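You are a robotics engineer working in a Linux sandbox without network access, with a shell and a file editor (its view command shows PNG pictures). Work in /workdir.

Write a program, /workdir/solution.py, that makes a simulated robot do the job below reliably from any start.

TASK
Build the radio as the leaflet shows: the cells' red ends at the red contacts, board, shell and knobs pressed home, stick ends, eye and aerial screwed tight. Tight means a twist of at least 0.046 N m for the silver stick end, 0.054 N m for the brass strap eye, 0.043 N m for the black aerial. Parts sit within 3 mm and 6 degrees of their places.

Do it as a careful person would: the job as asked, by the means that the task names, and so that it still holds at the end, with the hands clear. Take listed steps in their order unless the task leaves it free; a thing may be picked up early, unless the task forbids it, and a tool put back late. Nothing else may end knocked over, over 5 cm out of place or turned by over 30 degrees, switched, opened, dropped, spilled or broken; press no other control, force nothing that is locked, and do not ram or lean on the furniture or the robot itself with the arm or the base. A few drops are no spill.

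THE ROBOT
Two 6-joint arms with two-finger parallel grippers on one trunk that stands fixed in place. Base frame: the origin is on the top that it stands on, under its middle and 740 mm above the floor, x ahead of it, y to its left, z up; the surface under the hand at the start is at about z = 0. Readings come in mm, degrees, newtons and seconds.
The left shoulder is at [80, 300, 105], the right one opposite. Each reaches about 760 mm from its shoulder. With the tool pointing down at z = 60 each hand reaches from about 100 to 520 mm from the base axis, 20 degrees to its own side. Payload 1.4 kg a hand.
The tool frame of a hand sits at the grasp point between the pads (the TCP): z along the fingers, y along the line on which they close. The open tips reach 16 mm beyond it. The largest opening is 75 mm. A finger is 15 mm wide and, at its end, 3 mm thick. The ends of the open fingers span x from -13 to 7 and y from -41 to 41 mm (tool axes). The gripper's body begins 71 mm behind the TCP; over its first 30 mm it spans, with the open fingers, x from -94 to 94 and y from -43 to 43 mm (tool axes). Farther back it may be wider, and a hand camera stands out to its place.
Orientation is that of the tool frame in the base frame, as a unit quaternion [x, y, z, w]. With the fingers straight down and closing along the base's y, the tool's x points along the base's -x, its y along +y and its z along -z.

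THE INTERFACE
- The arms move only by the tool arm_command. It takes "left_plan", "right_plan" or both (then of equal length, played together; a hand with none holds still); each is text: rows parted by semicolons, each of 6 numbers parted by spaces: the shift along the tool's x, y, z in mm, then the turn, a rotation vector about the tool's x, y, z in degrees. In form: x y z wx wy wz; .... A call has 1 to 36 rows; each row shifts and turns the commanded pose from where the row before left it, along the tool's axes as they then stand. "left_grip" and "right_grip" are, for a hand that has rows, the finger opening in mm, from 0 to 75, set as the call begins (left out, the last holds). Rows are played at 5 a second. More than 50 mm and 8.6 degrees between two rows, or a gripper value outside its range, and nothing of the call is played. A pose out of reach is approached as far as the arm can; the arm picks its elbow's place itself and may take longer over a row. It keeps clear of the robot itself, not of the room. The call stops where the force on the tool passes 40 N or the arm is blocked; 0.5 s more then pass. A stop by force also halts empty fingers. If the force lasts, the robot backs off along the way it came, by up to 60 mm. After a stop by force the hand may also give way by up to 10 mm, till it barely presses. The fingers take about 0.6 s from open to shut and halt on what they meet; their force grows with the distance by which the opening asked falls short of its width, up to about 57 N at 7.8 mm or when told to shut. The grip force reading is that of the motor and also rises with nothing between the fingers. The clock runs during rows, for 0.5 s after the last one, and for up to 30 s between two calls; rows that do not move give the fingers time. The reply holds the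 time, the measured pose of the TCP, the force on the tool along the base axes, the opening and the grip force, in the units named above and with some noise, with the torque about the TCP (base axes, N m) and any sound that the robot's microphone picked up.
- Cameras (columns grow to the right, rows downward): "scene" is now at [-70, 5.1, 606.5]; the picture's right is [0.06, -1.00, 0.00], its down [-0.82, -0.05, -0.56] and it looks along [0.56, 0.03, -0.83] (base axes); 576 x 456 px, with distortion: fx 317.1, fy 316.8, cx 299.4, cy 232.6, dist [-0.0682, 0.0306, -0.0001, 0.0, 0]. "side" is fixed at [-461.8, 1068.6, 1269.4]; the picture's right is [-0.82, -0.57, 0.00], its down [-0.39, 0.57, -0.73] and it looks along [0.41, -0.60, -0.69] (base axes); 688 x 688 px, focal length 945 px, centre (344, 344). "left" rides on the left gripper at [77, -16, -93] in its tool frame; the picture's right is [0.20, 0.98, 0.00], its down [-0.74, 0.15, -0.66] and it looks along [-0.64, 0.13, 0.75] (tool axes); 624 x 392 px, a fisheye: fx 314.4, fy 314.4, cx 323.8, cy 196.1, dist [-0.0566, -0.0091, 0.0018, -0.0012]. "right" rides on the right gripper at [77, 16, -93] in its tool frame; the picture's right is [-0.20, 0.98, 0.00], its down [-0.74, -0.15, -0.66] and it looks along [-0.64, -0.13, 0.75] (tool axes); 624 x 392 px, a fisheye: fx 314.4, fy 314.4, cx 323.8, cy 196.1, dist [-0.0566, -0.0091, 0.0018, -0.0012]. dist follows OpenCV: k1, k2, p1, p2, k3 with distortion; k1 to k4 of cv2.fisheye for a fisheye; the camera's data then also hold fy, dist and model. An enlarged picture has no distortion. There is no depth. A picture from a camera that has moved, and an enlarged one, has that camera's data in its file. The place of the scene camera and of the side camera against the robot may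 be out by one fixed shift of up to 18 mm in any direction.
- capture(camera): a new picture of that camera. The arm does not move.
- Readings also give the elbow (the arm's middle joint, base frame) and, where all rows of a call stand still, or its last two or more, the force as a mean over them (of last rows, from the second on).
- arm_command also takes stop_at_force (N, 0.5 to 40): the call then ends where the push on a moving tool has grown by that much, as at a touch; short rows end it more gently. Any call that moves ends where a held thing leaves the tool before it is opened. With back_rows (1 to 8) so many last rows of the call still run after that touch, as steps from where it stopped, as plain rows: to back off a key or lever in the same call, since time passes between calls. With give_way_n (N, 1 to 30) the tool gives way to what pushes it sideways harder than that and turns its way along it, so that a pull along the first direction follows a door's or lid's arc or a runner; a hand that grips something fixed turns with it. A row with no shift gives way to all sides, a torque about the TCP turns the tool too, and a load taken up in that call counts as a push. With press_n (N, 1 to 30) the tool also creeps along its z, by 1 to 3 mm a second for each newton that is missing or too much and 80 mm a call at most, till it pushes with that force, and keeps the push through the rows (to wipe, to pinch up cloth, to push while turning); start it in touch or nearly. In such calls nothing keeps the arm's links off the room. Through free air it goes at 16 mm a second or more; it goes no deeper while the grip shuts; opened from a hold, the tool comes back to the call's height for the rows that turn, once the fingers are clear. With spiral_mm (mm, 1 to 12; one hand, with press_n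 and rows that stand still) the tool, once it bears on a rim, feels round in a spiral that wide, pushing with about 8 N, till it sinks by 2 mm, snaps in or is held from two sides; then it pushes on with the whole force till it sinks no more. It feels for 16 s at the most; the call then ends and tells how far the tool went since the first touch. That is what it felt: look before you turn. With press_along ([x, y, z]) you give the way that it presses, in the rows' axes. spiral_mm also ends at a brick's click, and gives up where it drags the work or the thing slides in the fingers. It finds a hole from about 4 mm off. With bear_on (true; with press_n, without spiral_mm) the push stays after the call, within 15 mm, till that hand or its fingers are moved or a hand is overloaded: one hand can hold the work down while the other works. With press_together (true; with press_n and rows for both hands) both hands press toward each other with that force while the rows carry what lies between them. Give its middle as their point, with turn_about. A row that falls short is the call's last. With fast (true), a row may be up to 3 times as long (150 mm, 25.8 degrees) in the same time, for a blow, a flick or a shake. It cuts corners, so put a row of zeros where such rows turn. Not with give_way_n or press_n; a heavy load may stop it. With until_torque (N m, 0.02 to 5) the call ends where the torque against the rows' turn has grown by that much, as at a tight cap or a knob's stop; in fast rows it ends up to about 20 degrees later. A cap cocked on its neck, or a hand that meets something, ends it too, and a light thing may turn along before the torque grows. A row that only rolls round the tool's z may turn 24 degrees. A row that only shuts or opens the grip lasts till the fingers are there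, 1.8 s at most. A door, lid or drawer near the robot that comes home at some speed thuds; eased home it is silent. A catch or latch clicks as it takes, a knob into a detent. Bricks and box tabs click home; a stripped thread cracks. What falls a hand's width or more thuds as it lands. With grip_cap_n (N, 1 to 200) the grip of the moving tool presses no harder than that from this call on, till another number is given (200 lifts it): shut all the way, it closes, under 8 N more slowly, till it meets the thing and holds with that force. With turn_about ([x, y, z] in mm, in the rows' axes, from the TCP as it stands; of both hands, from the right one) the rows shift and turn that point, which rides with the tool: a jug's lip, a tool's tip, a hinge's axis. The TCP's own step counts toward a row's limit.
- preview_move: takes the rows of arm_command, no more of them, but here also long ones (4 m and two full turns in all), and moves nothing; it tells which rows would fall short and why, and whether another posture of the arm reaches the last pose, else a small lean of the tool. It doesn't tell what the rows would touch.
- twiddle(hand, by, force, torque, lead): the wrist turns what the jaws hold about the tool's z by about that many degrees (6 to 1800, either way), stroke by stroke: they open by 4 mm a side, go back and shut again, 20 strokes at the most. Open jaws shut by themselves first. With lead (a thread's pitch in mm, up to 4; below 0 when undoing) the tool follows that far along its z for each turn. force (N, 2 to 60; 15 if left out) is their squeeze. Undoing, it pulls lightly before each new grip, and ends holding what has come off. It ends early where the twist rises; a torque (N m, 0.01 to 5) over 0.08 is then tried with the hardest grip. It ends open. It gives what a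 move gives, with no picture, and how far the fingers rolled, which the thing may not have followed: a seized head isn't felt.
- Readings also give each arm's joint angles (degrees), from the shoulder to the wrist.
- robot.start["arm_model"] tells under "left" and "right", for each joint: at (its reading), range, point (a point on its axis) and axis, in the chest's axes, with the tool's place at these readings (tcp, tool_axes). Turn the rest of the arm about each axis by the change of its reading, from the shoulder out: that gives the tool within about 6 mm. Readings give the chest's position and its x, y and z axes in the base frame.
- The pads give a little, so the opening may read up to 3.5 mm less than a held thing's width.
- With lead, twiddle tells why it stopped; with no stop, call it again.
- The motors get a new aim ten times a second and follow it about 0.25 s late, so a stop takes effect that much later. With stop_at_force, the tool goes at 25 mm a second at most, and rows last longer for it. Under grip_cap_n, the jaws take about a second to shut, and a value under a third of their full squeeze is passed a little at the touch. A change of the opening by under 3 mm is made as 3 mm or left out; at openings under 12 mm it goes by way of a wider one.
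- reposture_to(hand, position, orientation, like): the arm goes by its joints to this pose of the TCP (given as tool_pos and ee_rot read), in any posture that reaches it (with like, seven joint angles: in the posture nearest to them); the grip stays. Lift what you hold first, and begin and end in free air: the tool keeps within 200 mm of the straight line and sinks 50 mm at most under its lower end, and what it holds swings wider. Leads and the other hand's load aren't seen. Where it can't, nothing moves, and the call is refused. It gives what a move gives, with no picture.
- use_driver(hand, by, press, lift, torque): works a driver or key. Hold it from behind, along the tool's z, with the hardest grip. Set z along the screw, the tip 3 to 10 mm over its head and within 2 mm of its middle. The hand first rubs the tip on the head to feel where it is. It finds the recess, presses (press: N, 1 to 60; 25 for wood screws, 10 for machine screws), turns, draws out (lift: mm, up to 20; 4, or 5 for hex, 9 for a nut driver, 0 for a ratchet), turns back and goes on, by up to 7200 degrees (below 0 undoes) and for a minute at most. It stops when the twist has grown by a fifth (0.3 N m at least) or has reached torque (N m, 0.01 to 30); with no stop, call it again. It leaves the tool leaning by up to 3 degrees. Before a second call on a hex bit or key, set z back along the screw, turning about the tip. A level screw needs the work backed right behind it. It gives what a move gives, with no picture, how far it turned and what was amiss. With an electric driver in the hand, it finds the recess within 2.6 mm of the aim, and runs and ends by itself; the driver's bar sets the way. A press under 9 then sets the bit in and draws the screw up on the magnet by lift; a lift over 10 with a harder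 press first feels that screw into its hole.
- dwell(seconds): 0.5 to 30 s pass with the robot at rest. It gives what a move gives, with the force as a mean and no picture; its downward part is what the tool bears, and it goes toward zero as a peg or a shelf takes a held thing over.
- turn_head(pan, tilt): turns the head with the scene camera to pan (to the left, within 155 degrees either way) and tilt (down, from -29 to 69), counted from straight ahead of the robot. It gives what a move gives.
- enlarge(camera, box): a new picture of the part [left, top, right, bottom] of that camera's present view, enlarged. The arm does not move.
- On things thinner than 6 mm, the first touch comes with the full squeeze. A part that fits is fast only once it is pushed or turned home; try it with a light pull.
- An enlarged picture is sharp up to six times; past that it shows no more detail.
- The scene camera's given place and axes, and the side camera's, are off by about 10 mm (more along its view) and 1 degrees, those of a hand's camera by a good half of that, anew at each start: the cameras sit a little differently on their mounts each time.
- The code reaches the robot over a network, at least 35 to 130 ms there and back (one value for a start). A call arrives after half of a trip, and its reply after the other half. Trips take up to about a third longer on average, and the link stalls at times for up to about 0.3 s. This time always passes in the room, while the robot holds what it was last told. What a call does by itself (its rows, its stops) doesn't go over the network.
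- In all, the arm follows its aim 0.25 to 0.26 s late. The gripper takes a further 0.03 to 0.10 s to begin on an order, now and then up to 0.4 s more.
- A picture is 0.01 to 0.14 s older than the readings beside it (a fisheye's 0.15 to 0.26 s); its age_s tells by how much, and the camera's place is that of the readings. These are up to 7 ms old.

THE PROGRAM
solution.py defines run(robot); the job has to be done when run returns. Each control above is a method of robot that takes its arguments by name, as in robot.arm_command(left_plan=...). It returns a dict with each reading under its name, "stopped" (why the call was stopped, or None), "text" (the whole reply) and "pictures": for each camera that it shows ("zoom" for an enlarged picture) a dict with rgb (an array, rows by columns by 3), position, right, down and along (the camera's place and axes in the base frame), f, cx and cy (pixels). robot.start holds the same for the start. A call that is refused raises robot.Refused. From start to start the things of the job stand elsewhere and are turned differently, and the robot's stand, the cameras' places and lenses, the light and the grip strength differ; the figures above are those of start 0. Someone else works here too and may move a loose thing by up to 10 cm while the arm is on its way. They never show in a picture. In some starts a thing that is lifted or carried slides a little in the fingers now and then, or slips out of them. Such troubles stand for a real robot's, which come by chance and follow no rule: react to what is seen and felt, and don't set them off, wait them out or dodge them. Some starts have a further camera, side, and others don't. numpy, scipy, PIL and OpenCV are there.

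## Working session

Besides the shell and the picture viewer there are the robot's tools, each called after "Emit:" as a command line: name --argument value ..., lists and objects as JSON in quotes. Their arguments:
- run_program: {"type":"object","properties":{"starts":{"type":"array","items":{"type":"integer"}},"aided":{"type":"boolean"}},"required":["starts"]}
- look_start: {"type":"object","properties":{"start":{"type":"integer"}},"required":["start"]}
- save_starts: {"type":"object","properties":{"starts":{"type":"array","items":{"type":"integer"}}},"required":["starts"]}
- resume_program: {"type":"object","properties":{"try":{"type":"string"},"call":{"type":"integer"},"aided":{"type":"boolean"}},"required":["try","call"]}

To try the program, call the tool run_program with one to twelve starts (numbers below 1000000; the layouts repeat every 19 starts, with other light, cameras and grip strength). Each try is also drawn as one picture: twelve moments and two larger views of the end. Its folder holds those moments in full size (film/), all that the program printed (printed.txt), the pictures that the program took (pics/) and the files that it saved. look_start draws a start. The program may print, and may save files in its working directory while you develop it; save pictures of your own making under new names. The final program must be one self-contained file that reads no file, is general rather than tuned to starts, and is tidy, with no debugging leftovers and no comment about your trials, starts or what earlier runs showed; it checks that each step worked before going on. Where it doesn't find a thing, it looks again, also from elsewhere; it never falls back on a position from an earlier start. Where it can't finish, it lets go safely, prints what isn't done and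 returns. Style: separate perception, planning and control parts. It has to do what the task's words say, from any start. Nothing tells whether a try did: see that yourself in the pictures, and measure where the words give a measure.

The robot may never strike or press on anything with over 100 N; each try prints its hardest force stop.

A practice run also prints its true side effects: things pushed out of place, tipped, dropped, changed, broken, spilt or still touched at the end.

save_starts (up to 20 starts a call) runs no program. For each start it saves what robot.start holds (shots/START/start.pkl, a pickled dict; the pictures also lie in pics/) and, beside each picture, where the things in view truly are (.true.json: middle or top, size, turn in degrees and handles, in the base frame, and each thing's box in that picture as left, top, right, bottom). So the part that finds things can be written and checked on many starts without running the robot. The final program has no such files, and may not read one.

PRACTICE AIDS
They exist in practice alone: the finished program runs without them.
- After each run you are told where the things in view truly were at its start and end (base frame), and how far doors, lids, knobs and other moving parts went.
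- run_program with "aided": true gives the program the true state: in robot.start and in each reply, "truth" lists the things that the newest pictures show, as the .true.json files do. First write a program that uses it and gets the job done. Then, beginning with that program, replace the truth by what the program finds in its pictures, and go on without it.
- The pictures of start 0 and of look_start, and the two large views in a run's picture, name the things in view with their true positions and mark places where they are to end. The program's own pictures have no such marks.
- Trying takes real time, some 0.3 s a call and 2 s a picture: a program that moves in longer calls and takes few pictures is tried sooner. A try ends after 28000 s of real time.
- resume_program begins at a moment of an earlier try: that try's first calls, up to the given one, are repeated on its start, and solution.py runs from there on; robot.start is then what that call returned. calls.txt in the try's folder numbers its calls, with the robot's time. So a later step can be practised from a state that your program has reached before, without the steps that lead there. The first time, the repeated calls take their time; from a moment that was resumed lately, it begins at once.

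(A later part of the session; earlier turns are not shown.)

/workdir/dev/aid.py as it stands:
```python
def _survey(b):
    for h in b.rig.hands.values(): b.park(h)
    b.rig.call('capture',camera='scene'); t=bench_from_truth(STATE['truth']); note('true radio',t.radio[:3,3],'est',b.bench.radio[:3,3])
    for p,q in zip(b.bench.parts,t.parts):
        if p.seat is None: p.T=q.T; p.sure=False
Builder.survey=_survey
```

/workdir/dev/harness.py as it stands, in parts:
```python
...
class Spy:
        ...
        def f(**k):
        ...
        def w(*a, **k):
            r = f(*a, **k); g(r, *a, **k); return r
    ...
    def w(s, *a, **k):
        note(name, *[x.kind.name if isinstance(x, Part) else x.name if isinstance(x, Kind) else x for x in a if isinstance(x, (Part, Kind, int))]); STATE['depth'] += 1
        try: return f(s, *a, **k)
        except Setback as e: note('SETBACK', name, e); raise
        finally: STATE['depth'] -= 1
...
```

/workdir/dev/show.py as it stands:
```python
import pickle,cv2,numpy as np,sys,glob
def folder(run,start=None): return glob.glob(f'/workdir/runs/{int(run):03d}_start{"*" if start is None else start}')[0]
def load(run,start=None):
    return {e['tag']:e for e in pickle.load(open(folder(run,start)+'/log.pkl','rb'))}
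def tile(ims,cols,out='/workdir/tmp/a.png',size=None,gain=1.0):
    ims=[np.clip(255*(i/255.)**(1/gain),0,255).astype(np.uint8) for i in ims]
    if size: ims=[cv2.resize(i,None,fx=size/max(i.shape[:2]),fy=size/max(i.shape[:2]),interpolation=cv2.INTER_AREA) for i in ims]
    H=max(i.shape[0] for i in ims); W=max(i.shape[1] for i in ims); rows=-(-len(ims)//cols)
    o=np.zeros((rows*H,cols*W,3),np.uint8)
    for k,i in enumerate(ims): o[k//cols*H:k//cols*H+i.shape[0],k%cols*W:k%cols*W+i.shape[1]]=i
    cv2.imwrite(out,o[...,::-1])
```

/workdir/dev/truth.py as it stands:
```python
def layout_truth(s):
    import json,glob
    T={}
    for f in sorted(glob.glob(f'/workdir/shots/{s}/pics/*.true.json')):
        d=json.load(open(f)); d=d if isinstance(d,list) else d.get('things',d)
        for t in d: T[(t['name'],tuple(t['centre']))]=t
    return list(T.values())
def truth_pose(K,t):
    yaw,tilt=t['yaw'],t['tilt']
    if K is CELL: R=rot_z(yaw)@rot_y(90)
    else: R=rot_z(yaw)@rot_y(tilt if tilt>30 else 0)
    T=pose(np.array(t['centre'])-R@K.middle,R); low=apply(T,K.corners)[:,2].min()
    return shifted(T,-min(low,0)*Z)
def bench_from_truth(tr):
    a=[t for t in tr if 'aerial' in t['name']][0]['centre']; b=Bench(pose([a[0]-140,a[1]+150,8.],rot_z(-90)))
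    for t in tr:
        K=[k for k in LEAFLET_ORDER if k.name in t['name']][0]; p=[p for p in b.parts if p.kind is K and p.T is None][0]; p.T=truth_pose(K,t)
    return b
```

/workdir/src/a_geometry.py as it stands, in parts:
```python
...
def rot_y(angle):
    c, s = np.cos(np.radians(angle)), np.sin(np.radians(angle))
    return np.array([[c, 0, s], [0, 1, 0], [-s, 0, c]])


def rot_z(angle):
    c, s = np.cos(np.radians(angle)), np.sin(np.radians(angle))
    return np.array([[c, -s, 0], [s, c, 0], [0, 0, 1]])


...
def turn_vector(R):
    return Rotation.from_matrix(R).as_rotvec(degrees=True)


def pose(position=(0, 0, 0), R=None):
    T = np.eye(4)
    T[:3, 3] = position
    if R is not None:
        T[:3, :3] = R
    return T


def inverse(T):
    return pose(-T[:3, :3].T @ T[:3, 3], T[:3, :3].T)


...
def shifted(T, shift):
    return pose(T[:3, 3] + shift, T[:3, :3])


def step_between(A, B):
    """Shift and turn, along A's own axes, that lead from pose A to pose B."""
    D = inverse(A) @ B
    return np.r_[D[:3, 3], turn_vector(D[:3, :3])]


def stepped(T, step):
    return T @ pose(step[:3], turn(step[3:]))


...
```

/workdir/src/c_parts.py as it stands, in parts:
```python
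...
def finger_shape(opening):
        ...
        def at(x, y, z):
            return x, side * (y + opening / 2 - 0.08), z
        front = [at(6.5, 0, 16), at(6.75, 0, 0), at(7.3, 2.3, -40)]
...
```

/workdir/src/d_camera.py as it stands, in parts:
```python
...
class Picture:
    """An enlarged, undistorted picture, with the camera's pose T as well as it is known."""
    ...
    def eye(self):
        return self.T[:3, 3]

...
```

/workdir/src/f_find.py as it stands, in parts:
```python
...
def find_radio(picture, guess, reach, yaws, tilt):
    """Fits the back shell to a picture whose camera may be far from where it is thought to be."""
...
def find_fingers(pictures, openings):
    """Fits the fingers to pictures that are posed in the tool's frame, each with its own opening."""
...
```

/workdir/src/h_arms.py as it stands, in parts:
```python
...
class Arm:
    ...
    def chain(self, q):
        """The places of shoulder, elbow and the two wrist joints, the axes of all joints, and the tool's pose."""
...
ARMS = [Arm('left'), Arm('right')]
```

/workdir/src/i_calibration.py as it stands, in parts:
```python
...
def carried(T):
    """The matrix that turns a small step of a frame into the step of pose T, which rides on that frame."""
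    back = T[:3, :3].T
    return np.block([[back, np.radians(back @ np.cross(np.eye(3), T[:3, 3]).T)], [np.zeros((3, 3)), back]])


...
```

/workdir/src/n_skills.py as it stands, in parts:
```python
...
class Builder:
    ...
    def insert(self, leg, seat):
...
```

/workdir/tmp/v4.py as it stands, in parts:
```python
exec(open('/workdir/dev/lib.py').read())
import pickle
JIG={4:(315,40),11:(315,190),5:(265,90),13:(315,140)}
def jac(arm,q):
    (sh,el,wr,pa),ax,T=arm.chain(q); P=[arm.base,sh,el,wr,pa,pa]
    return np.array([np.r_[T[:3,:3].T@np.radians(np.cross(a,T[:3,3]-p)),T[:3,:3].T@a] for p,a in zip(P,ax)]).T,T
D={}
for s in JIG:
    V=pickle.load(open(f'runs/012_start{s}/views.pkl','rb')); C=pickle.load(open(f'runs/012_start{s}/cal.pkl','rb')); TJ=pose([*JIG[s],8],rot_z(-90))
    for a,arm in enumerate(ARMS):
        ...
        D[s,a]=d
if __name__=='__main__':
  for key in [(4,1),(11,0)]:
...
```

```bash
cd /workdir && cat > tmp/v5.py <<'EOF'
exec(open('/workdir/tmp/v4.py').read().split("if __name__")[0])
def feats(x,names):
    J,T,q=x['J'],x['T'],x['q']; cols=[];pri=[]
    def add(M,s): 
        M=np.atleast_2d(M.T).T if M.ndim==1 else M; cols.append(M); pri.extend(np.broadcast_to(s,M.shape[1]))
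    if 'off' in names: add(J,1.5)
    if 'mount' in names: add(carried(inverse(x['M'])),[1,1,1,.3,.3,.3])
    if 'xyyaw' in names: add(carried(shifted(T,-x['jig']))[:,[0,1,5]],[20,20,2])
    if 'base' in names: add(carried(shifted(T,-x['jig'])),[20,20,5,1,1,2])
    if 'sag' in names: add(J*x['tau'],[.01,.15,.2,.6,.6,.6])
    if 'gain' in names: add(J*(q-[30,0,90,45,90,0])/57.3,1)
    if 'sin' in names: add(J*np.sin(np.radians(q)),1); add(J*np.cos(np.radians(q)),1)
    if 'sin2' in names: add(J*np.sin(2*np.radians(q)),.5); add(J*np.cos(2*np.radians(q)),.5)
    if 'dir' in names: add(J*x['dir'],.2)
    if 'sgn' in names: add(J*np.tanh(x['tau']/.1),.3)
    if 'geo' in names:
        (sh,el,wr,pa),ax,_=x['arm'].chain(q); R1=rot_z(x['arm'].sign*q[0])
        for p,R in [(sh,R1),(el,R1@rot_y(q[1])),(wr,R1@rot_y(q[1]+q[2])),(pa,R1@rot_y(q[1]+q[2]+q[3]))]: add(carried(inverse(pose(p,R))@T),[1,1,1,.2,.2,.2])
    return np.hstack(cols),np.array(pri)
for (s,a),d in D.items():
    C=pickle.load(open(f'runs/012_start{s}/cal.pkl','rb'))
    for x in d: x['M']=stepped(C['mounts'][a],C['values'][18*a+12:18*a+18]); x['jig']=np.r_[JIG[s],8.]; x['arm']=ARMS[a]
def fit(d,names,U=(.3,.08)):
    F=[feats(x,names) for x in d]; pri=F[0][1]; W=[np.linalg.inv(x['cov']+np.diag(np.repeat(U,3)**2)) for x in d]
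    H=np.diag(pri**-2.)+sum(f.T@w@f for (f,_),w in zip(F,W)); g=sum(f.T@w@x['e'] for (f,_),w,x in zip(F,W,d)); v=np.linalg.solve(H,g)
    loo=[x['e']-f@np.linalg.solve(H-f.T@w@f,g-f.T@w@x['e']) for (f,_),w,x in zip(F,W,d)]
    return v,np.array(loo),np.sqrt(np.diag(np.linalg.inv(H)))
if __name__=='__main__':
  B='off mount '
  for m in [B+'xyyaw sag',B+'base sag',B+'base sag dir',B+'base sag gain dir',B+'xyyaw sag gain dir',B+'xyyaw sag sin dir',B+'base sag sin dir',B+'base sag sin sin2 dir',B+'base sag geo dir',B+'base sag geo sin dir',B+'base sag geo sin sin2 sgn dir']:
    out=[]
    for k,d in D.items():
        v,loo,sd=fit(d,m.split()); out.append('%.2f/%.2f'%(np.sqrt((loo[:,:3]**2).mean()),np.sqrt((loo[:,3:]**2).mean())))
    print(m[10:].ljust(32),' '.join(out))
EOF
OMP_NUM_THREADS=1 python tmp/v5.py
```

```text
xyyaw sag                        0.51/0.12 0.71/0.13 0.49/0.12 0.85/0.13 0.80/0.19 0.70/0.12 0.95/0.20 0.74/0.15
base sag                         0.38/0.10 0.37/0.07 0.39/0.10 0.53/0.09 0.44/0.10 0.45/0.08 0.42/0.12 0.46/0.09
base sag dir                     0.32/0.08 0.33/0.07 0.39/0.09 0.50/0.07 0.41/0.09 0.38/0.07 0.38/0.10 0.36/0.07
base sag gain dir                0.32/0.08 0.33/0.07 0.38/0.10 0.49/0.07 0.41/0.09 0.38/0.07 0.38/0.11 0.37/0.07
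xyyaw sag gain dir               0.49/0.11 0.66/0.12 0.50/0.12 0.83/0.13 0.73/0.17 0.69/0.13 0.96/0.18 0.73/0.15
xyyaw sag sin dir                0.45/0.11 0.67/0.13 0.47/0.11 0.87/0.13 0.67/0.15 0.69/0.13 0.97/0.19 0.72/0.15
base sag sin dir                 0.31/0.09 0.34/0.07 0.37/0.10 0.53/0.08 0.39/0.09 0.40/0.07 0.35/0.10 0.39/0.08
base sag sin sin2 dir            0.33/0.09 0.36/0.07 0.37/0.10 0.52/0.08 0.39/0.09 0.40/0.07 0.35/0.10 0.39/0.08
base sag geo dir                 0.34/0.08 0.35/0.07 0.36/0.09 0.53/0.07 0.42/0.09 0.38/0.07 0.38/0.10 0.36/0.07
base sag geo sin dir             0.34/0.09 0.37/0.07 0.37/0.10 0.55/0.08 0.41/0.09 0.40/0.08 0.37/0.10 0.37/0.08
base sag geo sin sin2 sgn dir    0.34/0.08 0.40/0.07 0.38/0.11 0.55/0.08 0.40/0.09 0.40/0.07 0.37/0.11 0.39/0.07
```

```bash
cd /workdir && cat > tmp/v6.py <<'EOF'
exec(open('/workdir/tmp/v5.py').read().split("if __name__")[0])
for k,d in D.items():
    v,loo,sd=fit(d,'off mount base sag dir'.split(),U=(.2,.05))
    print(k,len(d)); 
    for n,i in zip('off mount base sag dir'.split(),range(0,30,6)): print('  ',n.ljust(6),v[i:i+6],sd[i:i+6] if k==(4,0) else '')
    print('   loo',loo.std(0), 'fit sd', np.sqrt(np.mean([np.diag(x['cov']) for x in d],0)))
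EOF
OMP_NUM_THREADS=1 python tmp/v6.py
```

```text
Traceback (most recent call last):
  File "/workdir/tmp/v6.py", line 1, in <module>
    exec(open('/workdir/tmp/v5.py').read().split("if __name__")[0])
    ~~~~^^^^^^^^^^^^^^^^^^^^^^^^^^^^^^^^^^^^^^^^^^^^^^^^^^^^^^^^^^^
  File "<string>", line 1
    exec(open('/workdir/tmp/v4.py').read().split("
                                                 ^
SyntaxError: unterminated string literal (detected at line 1)
```

```bash
cd /workdir && sed -i '1s/.*/import sys; sys.path.insert(0,"\/workdir\/tmp"); from v5 import */' tmp/v6.py && OMP_NUM_THREADS=1 python tmp/v6.py
```

```text
(4, 0) 31
   off    [ 0.36  0.1  -0.55 -0.54  2.38 -0.23] [1.12 0.06 0.29 0.12 0.02 0.25]
   mount  [-0.58  0.78  0.11  0.02 -0.    0.15] [0.55 0.22 0.23 0.02 0.16 0.19]
   base   [-3.96 -3.41  3.73 -0.04 -0.54 -0.32] [5.09 4.99 0.74 0.04 0.04 1.12]
   sag    [0.   0.05 0.1  0.28 0.89 0.  ] [0.01 0.01 0.04 0.06 0.13 0.54]
   dir    [-0.07 -0.02 -0.02 -0.02 -0.06 -0.04] [0.01 0.01 0.01 0.01 0.01 0.01]
   loo [0.36 0.34 0.25 0.08 0.09 0.08] fit sd [0.17 0.19 0.12 0.05 0.05 0.02]
(4, 1) 32
   off    [ 0.02  0.51 -0.03 -0.23  0.53  0.2 ] 
   mount  [-0.04  0.51 -2.12 -0.1  -0.1  -0.1 ] 
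   base   [ 0.61  0.96  3.26  0.08 -0.98  0.03] 
   sag    [0.   0.03 0.02 0.3  1.15 0.38] 
   dir    [-0.06 -0.01 -0.01 -0.01 -0.06 -0.03] 
   loo [0.34 0.41 0.22 0.06 0.08 0.06] fit sd [0.19 0.23 0.14 0.05 0.05 0.03]
(11, 0) 32
   off    [-0.02 -0.02 -0.56 -1.44 -0.65 -1.65] 
   mount  [-0.08  0.66 -0.85 -0.16  0.03  0.13] 
   base   [-3.64  0.73  2.01 -0.09 -0.63  0.08] 
   sag    [ 0.    0.03  0.13  0.34  0.88 -0.37] 
   dir    [-0.05  0.01 -0.01 -0.01 -0.02 -0.04] 
   loo [0.55 0.33 0.25 0.09 0.09 0.1 ] fit sd [0.18 0.19 0.11 0.06 0.06 0.03]
(11, 1) 32
   off    [-0.18  0.34  0.33  2.47  0.43 -1.7 ] 
   mount  [ 0.33  1.29 -1.25 -0.08  0.14 -0.05] 
   base   [ 9.82  2.36  1.7  -0.06 -0.93  0.42] 
   sag    [0.   0.02 0.01 0.35 1.24 0.44] 
   dir    [-0.05 -0.03 -0.01 -0.01 -0.01 -0.06] 
   loo [0.63 0.5  0.33 0.07 0.07 0.07] fit sd [0.2  0.22 0.14 0.05 0.04 0.03]
(5, 0) 32
   off    [-0.28  0.19  0.03  0.39 -1.88 -3.22] 
   mount  [0.38 0.96 0.23 0.11 0.03 0.08] 
   base   [ 4.39  0.68  0.93  0.23 -0.82  0.31] 
   sag    [0.   0.03 0.01 0.46 1.25 0.21] 
   dir    [-0.08 -0.01 -0.02 -0.   -0.02 -0.02] 
   loo [0.51 0.44 0.25 0.09 0.07 0.1 ] fit sd [0.2  0.21 0.11 0.06 0.06 0.03]
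(5, 1) 32
   off    [-0.25  0.24 -0.15  0.24 -1.63  1.31] 
   mount  [ 0.16  1.68 -0.78  0.03 -0.11 -0.06] 
   base   [ 1.98 -3.98  0.86 -0.07 -0.66 -0.17] 
   sag    [0.   0.03 0.04 0.38 1.17 0.23] 
   dir    [-0.07 -0.02 -0.01 -0.01 -0.02 -0.02] 
   loo [0.43 0.44 0.24 0.07 0.07 0.07] fit sd [0.22 0.23 0.14 0.05 0.05 0.03]
(13, 0) 32
   off    [-0.2   0.43 -0.32 -0.66 -1.51  1.04] 
   mount  [-0.15  1.7  -1.01 -0.09  0.09  0.04] 
   base   [-0.39  3.2   4.36  0.18 -1.1   0.23] 
   sag    [0.   0.06 0.11 0.29 0.9  0.22] 
   dir    [-0.08 -0.03 -0.02 -0.02 -0.03 -0.04] 
   loo [0.44 0.34 0.35 0.12 0.08 0.11] fit sd [0.16 0.19 0.11 0.05 0.05 0.03]
(13, 1) 32
   off    [-0.12  0.34 -0.31 -0.17 -0.6  -1.31] 
   mount  [-0.29  0.89 -0.27 -0.04 -0.12 -0.1 ] 
   base   [ 1.06 -0.15  0.88 -0.24 -0.88 -0.13] 
   sag    [0.   0.04 0.04 0.37 0.85 0.53] 
   dir    [-0.05 -0.04 -0.   -0.01 -0.08 -0.05] 
   loo [0.38 0.38 0.32 0.07 0.06 0.08] fit sd [0.2  0.22 0.14 0.05 0.05 0.03]
```

```bash
cd /workdir && ls runs runs/011_start4 runs/011_start4/keep | head -90; cat > tmp/v7.py <<'EOF'
exec(open('/workdir/dev/lib.py').read())
out=[]
for s in (22,30,36,25,45,31,33,24):
    L=load(9,s); e=L['SJ']; 
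    if s==22: print(e.keys())
    d=e['pictures']['zoom'] if 'pictures' in e else e.get('pic') or e
    pic=Picture(d); a=[t for t in layout_truth(s%19) if 'aerial' in t['name']][0]['centre'] if 'layout_truth' in globals() else None
    f=find_radio(pic,pose((290,115,8),rot_z(-90)) if a is None else pose((a[0]-140,a[1]+150,8),rot_z(-90)),40,(-2,0,2),2)
    r=turn_vector(f.T[:3,:3]@rot_z(90)); out.append(r); print(s,round(f.support,2),r,f.T[:3,3]-(a[0]-140,a[1]+150,8))
print(np.mean(out,0),np.std(out,0))
EOF
sed -i '1a exec(open("/workdir/dev/truth.py").read())' tmp/v7.py; OMP_NUM_THREADS=1 python tmp/v7.py
```

```text
runs:
002_start4
003_start4
004_start4
005_start4
006_start4
007_start9
008_start9
009_start22
009_start24
009_start25
009_start30
009_start31
009_start33
009_start36
009_start45
010_start4
011_start11
011_start4
012_start11
012_start13
012_start4
012_start5

runs/011_start4:
cal.pkl
calls.txt
film
film.png
keep
look
pics
printed.txt
solution.py
trace.txt

runs/011_start4/keep:
0003_radio.pkl
0004_radio.pkl
0011_fingers24.pkl
0011_fingers75.pkl
0013_radio.pkl
0015_radio.pkl
0018_radio.pkl
0020_radio.pkl
0022_radio.pkl
0024_radio.pkl
0026_radio.pkl
0028_radio.pkl
0037_fingers23.pkl
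0037_fingers75.pkl
0039_radio.pkl
0041_radio.pkl
0043_radio.pkl
0045_radio.pkl
0047_radio.pkl
0049_radio.pkl
0051_radio.pkl
0053_radio.pkl
0057_look.pkl
0066_held.pkl
0073_look.pkl
0082_held.pkl
0087_held.pkl
0095_check.pkl
dict_keys(['tag', 'pic', 'truth', 'read', 'box', 'cam'])
22 0.74 [-0.49  0.37  0.64] [-12.94   8.49  -3.3 ]
30 0.74 [ 0.28 -0.22 -0.18] [ 18.05   8.17 -11.28]
36 0.73 [-0.59 -0.97 -0.01] [ 20.36 -24.43  20.52]
25 0.74 [-0.84 -0.44  0.23] [  7.67 -17.36  -3.37]
45 0.73 [1.37 0.32 0.8 ] [-13.54  31.55   9.7 ]
31 0.73 [ 0.29 -0.11 -0.42] [ 0.55  3.65 -4.15]
33 0.73 [-0.96 -0.42 -0.01] [  3.85 -30.11  -7.35]
24 0.7 [0.56 1.14 0.07] [ 3.74 -2.5   5.75]
[-0.05 -0.04  0.14] [0.75 0.6  0.38]
```

```bash
cd /workdir && python - <<'EOF'
s=open('tmp/v5.py').read()
s=s.replace("    if 'geo' in names:","""    if 'flex' in names:
        a=np.radians(x['arm'].sign*q[0]); B=carried(shifted(T,-x['arm'].base)); t=x['tau'][1]
        add(np.c_[B[:,4]*t*np.cos(a),B[:,3]*-t*np.sin(a)],.3)
    if 'tilt' in names: add(carried(shifted(T,-x['arm'].base)),[8,8,2,1,1,1])
    if 'geo' in names:""")
open('tmp/v5.py','w').write(s)
EOF
cat > tmp/v6.py <<'EOF'
import sys; sys.path.insert(0,"/workdir/tmp"); from v5 import *
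for k,d in D.items():
    v,loo,sd=fit(d,'off mount sag dir flex tilt'.split(),U=(.2,.05))
    print(k,'off',v[:6],'sag',v[13:17],'flex',v[24:26],'base',v[26:], loo.std(0))
print(sd, np.percentile([x['tau'][1] for x in d],[0,50,100]))
for k,d in D.items():
    v,loo,sd=fit(d,'off mount sag dir tilt'.split(),U=(.2,.05))
    print(k,'base',v[24:], loo.std(0))
EOF
OMP_NUM_THREADS=1 python tmp/v6.py
```

```text
(4, 0) off [ 0.47  0.08 -0.47 -0.56  2.39 -0.24] sag [0.04 0.09 0.28 0.92] flex [0.   0.02] base [-2.5  -2.1   1.34 -0.08 -0.52 -0.21] [0.39 0.35 0.24 0.08 0.09 0.08]
(4, 1) off [ 0.04  0.5   0.03 -0.26  0.53  0.2 ] sag [0.03 0.02 0.31 1.17] flex [0.01 0.01] base [ 0.91  0.77 -1.32  0.08 -0.99  0.02] [0.34 0.44 0.22 0.06 0.08 0.07]
(11, 0) off [-0.07 -0.03 -0.51 -1.48 -0.65 -1.65] sag [0.02 0.13 0.35 0.9 ] flex [0.01 0.01] base [-3.74  0.38 -0.76 -0.09 -0.63  0.03] [0.56 0.33 0.25 0.09 0.09 0.1 ]
(11, 1) off [ 0.17  0.31  0.22  2.59  0.44 -1.71] sag [-0.04  0.02  0.29  1.21] flex [0.06 0.06] base [13.23 -0.18 -1.73 -0.07 -0.9   0.08] [0.62 0.51 0.35 0.07 0.07 0.07]
(5, 0) off [-0.4   0.16  0.21  0.28 -1.9  -3.21] sag [-0.01  0.    0.46  1.29] flex [0.05 0.03] base [ 3.32 -0.18 -0.36  0.24 -0.86  0.18] [0.52 0.44 0.25 0.09 0.07 0.1 ]
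(5, 1) off [-0.29  0.24 -0.1   0.21 -1.63  1.31] sag [0.04 0.04 0.39 1.18] flex [-0. -0.] base [ 0.93 -3.36 -0.97 -0.07 -0.67 -0.13] [0.44 0.45 0.24 0.07 0.07 0.07]
(13, 0) off [-0.3   0.43 -0.35 -0.66 -1.51  1.04] sag [0.07 0.11 0.31 0.89] flex [-0.02 -0.01] base [-0.86  2.18 -0.12  0.17 -1.09  0.13] [0.45 0.34 0.35 0.12 0.08 0.11]
(13, 1) off [-0.18  0.35 -0.33 -0.17 -0.62 -1.3 ] sag [0.01 0.05 0.34 0.94] flex [0.03 0.02] base [ 0.12  0.09 -0.77 -0.24 -0.93 -0.08] [0.38 0.39 0.33 0.08 0.06 0.08]
[0.83 0.07 0.27 0.12 0.03 0.25 0.53 0.22 0.26 0.01 0.16 0.19 0.01 0.02 0.04 0.07 0.13 0.52 0.01 0.01 0.01 0.01 0.01 0.01 0.02 0.01 0.34 0.33 0.53 0.05 0.06 0.83] [1.51 5.55 9.06]
(4, 0) base [-2.45 -2.01  1.14 -0.04 -0.54 -0.21] [0.36 0.34 0.25 0.08 0.09 0.08]
(4, 1) base [ 0.92  0.81 -1.42  0.08 -0.99  0.02] [0.34 0.41 0.22 0.06 0.08 0.06]
(11, 0) base [-3.7   0.37 -0.88 -0.09 -0.64  0.03] [0.55 0.33 0.25 0.09 0.09 0.1 ]
(11, 1) base [13.5   0.44 -1.83 -0.05 -0.92  0.07] [0.63 0.5  0.33 0.07 0.07 0.07]
(5, 0) base [ 3.38 -0.39 -1.09  0.23 -0.83  0.18] [0.51 0.44 0.25 0.09 0.07 0.1 ]
(5, 1) base [ 0.91 -3.38 -0.97 -0.06 -0.66 -0.13] [0.43 0.44 0.24 0.07 0.07 0.07]
(13, 0) base [-0.88  2.2   0.03  0.18 -1.1   0.13] [0.44 0.34 0.35 0.12 0.08 0.11]
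(13, 1) base [ 0.16  0.39 -1.13 -0.23 -0.88 -0.08] [0.38 0.38 0.32 0.07 0.06 0.08]
```

```bash
cd /workdir && cat > tmp/v6.py <<'EOF'
import sys; sys.path.insert(0,"/workdir/tmp"); import v5; from v5 import *
import glob
src=open('tmp/v5.py').read()
acc={0:[],1:[]}
for (s,a),d in D.items():
    C=pickle.load(open(f'runs/012_start{s}/cal.pkl','rb'))
    names='off mount sag dir tilt'.split()
    F=[feats(x,names) for x in d]; pri=F[0][1].copy(); pri[6:9]=8; pri[9:12]=.7; pri[26]=1.0; W=[np.linalg.inv(x['cov']+np.diag(np.repeat((.2,.05),3)**2)) for x in d]
    H=np.diag(pri**-2.)+sum(f.T@w@f for (f,_),w in zip(F,W)); g=sum(f.T@w@x['e'] for (f,_),w,x in zip(F,W,d)); v=np.linalg.solve(H,g)
    M=stepped(d[0]['M'],v[6:12]); fs=[v for v in C['views'] if v[0]==a and v[1] is None]
    print(s,a,'mount vs stated',step_between(C['mounts'][a],M),'z',v[26].round(1),end=' ')
    for k,f in enumerate(fs):
        e=step_between(np.eye(4),M@inverse(f[2])); acc[k].append(e); print(e[:3],end=' ')
    print()
for k in acc: print(np.mean(acc[k],0),np.std(acc[k],0))
EOF
OMP_NUM_THREADS=1 python tmp/v6.py
```

```text
4 0 mount vs stated [ 0.32 -3.22 -2.2  -0.1   0.24 -0.3 ] z 0.9 [ 0.71 -0.81 -2.83] [-1.01 -0.54 -0.27] 
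4 1 mount vs stated [-1.57  0.39  3.37 -0.23 -0.47 -0.01] z -1.3 [ 1.46  0.22 -2.95] [ 0.85  0.05 -2.16] 
11 0 mount vs stated [  0.86  -0.62 -11.59   0.02  -0.39   1.26] z -0.8 [ 0.32 -0.02 -2.25] [-0.15  0.16 -1.66] 
11 1 mount vs stated [-0.75  4.79  2.74  0.68  0.09 -0.93] z -1.8 [ 0.43  0.85 -3.37] [-0.39  0.67 -2.05] 
5 0 mount vs stated [ 0.07  6.11  1.45  0.57 -0.67  0.5 ] z -0.9 [-0.66  0.99 -0.48] [-0.66  0.92 -0.66] 
5 1 mount vs stated [ 4.31 -0.77 -2.23 -0.41 -0.23  0.07] z -0.9 [ 0.11  0.19 -3.33] [-0.9  -0.12 -1.89] 
13 0 mount vs stated [ 4.34  4.05 -7.01  0.17 -0.19  0.04] z -0.1 [-0.79  0.02 -2.56] [-1.29  0.05 -1.82] 
13 1 mount vs stated [ 4.63  2.11  2.37  0.06  0.59 -0.48] z -1.0 [ 0.35 -0.57 -2.37] [-0.32 -0.82 -1.32] 
[ 0.24  0.11 -2.52 -0.01 -0.29 -0.01] [0.68 0.58 0.86 0.21 0.13 0.39]
[-0.48  0.05 -1.48  0.    0.07  0.01] [0.62 0.53 0.64 0.18 0.07 0.33]
```

```bash
cd /workdir && python - <<'EOF'
s=open('tmp/v5.py').read()
s=s.replace("    if 'geo' in names:","""    if 'scale' in names:
        cam=(T@x['M'])[:3,3]; add(np.r_[T[:3,:3].T@(cam-x['jig']-10*Z)/100,0,0,0][:,None],1)
    if 'geo' in names:""")
open('tmp/v5.py','w').write(s)
s=open('tmp/v6.py').read().replace('dir tilt','dir tilt scale').replace("'z',v[26].round(1)","'z',v[26].round(1),'scale%',v[30].round(2)").replace("'mount vs stated',step_between(C['mounts'][a],M),","")
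open('tmp/v6.py','w').write(s)
EOF
OMP_NUM_THREADS=1 python tmp/v6.py
```

```text
4 0 z 0.9 scale% -0.08 [ 0.79 -0.83 -2.93] [-0.93 -0.55 -0.36] 
4 1 z -1.3 scale% 0.1 [ 1.35  0.2  -2.84] [ 0.73  0.03 -2.05] 
11 0 z -0.7 scale% -0.26 [ 0.57 -0.07 -2.54] [ 0.09  0.12 -1.95] 
11 1 z -2.2 scale% 0.28 [ 0.14  0.75 -2.93] [-0.67  0.58 -1.6 ] 
5 0 z -0.9 scale% 0.02 [-0.68  0.99 -0.47] [-0.68  0.93 -0.65] 
5 1 z -0.8 scale% -0.07 [ 0.17  0.21 -3.45] [-0.84 -0.1  -2.02] 
13 0 z -0.0 scale% -0.12 [-0.67 -0.03 -2.77] [-1.18  0.   -2.02] 
13 1 z -1.0 scale% 0.1 [ 0.25 -0.61 -2.15] [-0.42 -0.86 -1.1 ] 
[ 0.24  0.08 -2.51 -0.01 -0.29 -0.01] [0.65 0.58 0.85 0.21 0.13 0.39]
[-0.49  0.02 -1.47  0.    0.07  0.01] [0.58 0.53 0.63 0.18 0.07 0.33]
```

```bash
cd /workdir && python - <<'EOF'
s=open('src/c_parts.py').read()
s=s.replace("return x, side * (y + opening / 2 - 0.08), z","return x - 1.0, side * (y + opening / 2 + 0.22), z - 0.7")
open('src/c_parts.py','w').write(s)
s=open('dev/lib.py').read()
s+='''
import pickle
def kept(path):
    d=pickle.load(open(path,'rb')); rgb=cv2.imdecode(d['jpg'],1); pic=Picture(dict(rgb=rgb,f=d['f'],cx=d['centre'][0],cy=d['centre'][1]),d['T']); pic.tool=d['tool']; pic.read=d['read']; d['pic']=pic
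    return d
'''
open('dev/lib.py','w').write(s)
s=open('tmp/v6.py').read()
s=s.replace("    for k,f in enumerate(fs):\n        e=step_between(np.eye(4),M@inverse(f[2]));","""    ks=[kept(f) for f in sorted(glob.glob(f'runs/012_start{s}/keep/*fingers*'))[2*a:2*a+2]]
    for k,f in enumerate(find_fingers([x['pic'] for x in ks],[x['w'] for x in ks])):
        e=step_between(np.eye(4),M@inverse(ks[k]['T'])@f.T); print(round(f.support,2),end='');""").replace(' scale','').replace(",'scale%',v[30].round(2)","")
open('tmp/v6.py','w').write(s)
EOF
OMP_NUM_THREADS=1 python tmp/v6.py
```

```text
4 0 z 0.9 0.89[-0.12 -0.41  0.55] 0.88[-0.62 -0.4   1.33] 
4 1 z -1.3 0.84[ 0.72 -0.12  0.5 ] 0.8[ 1.29 -0.08 -0.56] 
11 0 z -0.8 0.94[-0.5   0.37  1.11] 0.8[ 0.22  0.31 -0.01] 
11 1 z -1.8 0.9[-0.23  0.48  0.1 ] 0.85[ 0.08  0.55 -0.42] 
5 0 z -0.9 0.89[-1.3   1.38  3.06] 0.87[-0.2   1.06  0.98] 
5 1 z -0.9 0.86[-0.53 -0.26 -0.15] 0.82[-0.5  -0.26 -0.28] 
13 0 z -0.1 0.88[-1.63  0.31  1.05] 0.85[-0.89  0.15 -0.15] 
13 1 z -1.0 0.86[-0.13 -1.03  0.72] 0.79[ 0.13 -0.98  0.28] 
[-0.46  0.09  0.87 -0.02 -0.05 -0.02] [0.68 0.67 0.92 0.15 0.13 0.44]
[-0.06  0.04  0.14  0.01  0.12  0.02] [0.63 0.58 0.63 0.17 0.07 0.33]
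```

```bash
cd /workdir && python - <<'EOF'
s=open('src/c_parts.py').read()
s=s.replace("return x - 1.0, side * (y + opening / 2 + 0.22), z - 0.7","return x - 0.6, side * (y + opening / 2 + 0.08), z - 1.3")
open('src/c_parts.py','w').write(s)
EOF
OMP_NUM_THREADS=1 python tmp/v6.py | tail -2; grep -n "ARMS" src/*.py dev/h*.py dev/aid.py dev/x*.py | grep -v "^src/i_"
```

```text
[-0.07  0.1   0.21 -0.01 -0.17 -0.02] [0.68 0.6  0.89 0.17 0.13 0.42]
[-0.19  0.05  0.31  0.01  0.09  0.02] [0.62 0.56 0.64 0.18 0.07 0.33]
src/h_arms.py:90:ARMS = [Arm('left'), Arm('right')]
src/k_plan.py:164:        self.costs = np.full((len(places), len(ARMS), len(grasps)), np.inf)
src/k_plan.py:166:        for a, arm in enumerate(ARMS):
src/k_plan.py:205:    reach = np.sort([np.abs(norm(spots - arm.base) - 310) for arm in ARMS], axis=0)
src/k_plan.py:241:        turned = 3 - np.einsum('gij,ij->g', source.tools[0, ARMS.index(near[0]), :, :3, :3], near[1][:3, :3])
src/k_plan.py:242:        first[ARMS.index(near[0])] -= 2.5 * (turned < 0.06) + 1
src/k_plan.py:245:        return Leg(ARMS[a], grasps_of(kind)[g], source.tools[0, a, g], put, last, cost) if cost < np.inf else None
src/m_rig.py:41:        self.hands = {arm: Hand(self, arm, Lens(pictures[arm.side])) for arm in ARMS}
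src/m_rig.py:43:                                        for arm in ARMS})
src/n_skills.py:43:        for other in ARMS:
src/o_job.py:22:    for arm in ARMS:
dev/harness.py:24:            b = STATE['builder']; p = pose(r[h + '_tool_pos'], Rotation.from_quat(r[h + '_ee_rot']).as_matrix()); arm = ARMS[h == 'right']
dev/hooks.py:12:    pickle.dump(dict(mounts=[c.stated_mounts[a] for a in ARMS],rough=c.rough_radio,values=c.values,views=[(ARMS.index(v[0]),)+v[1:4] for v in c.views],scene=b.scene_from_radio),open('cal.pkl','wb'))
dev/x1.py:5:    for arm in ARMS: b.calibrate(arm)
dev/x2.py:5:    for arm in ARMS:
dev/x2.py:9:            out.append(dict(arm=ARMS.index(arm),read=picture.read,cam=picture.T,T=fit.T,info=fit.information,sup=fit.support,path=np.vstack(st)[-6:],readings={k:v for k,v in b.rig.readings.items() if k.startswith(arm.side)}))
```

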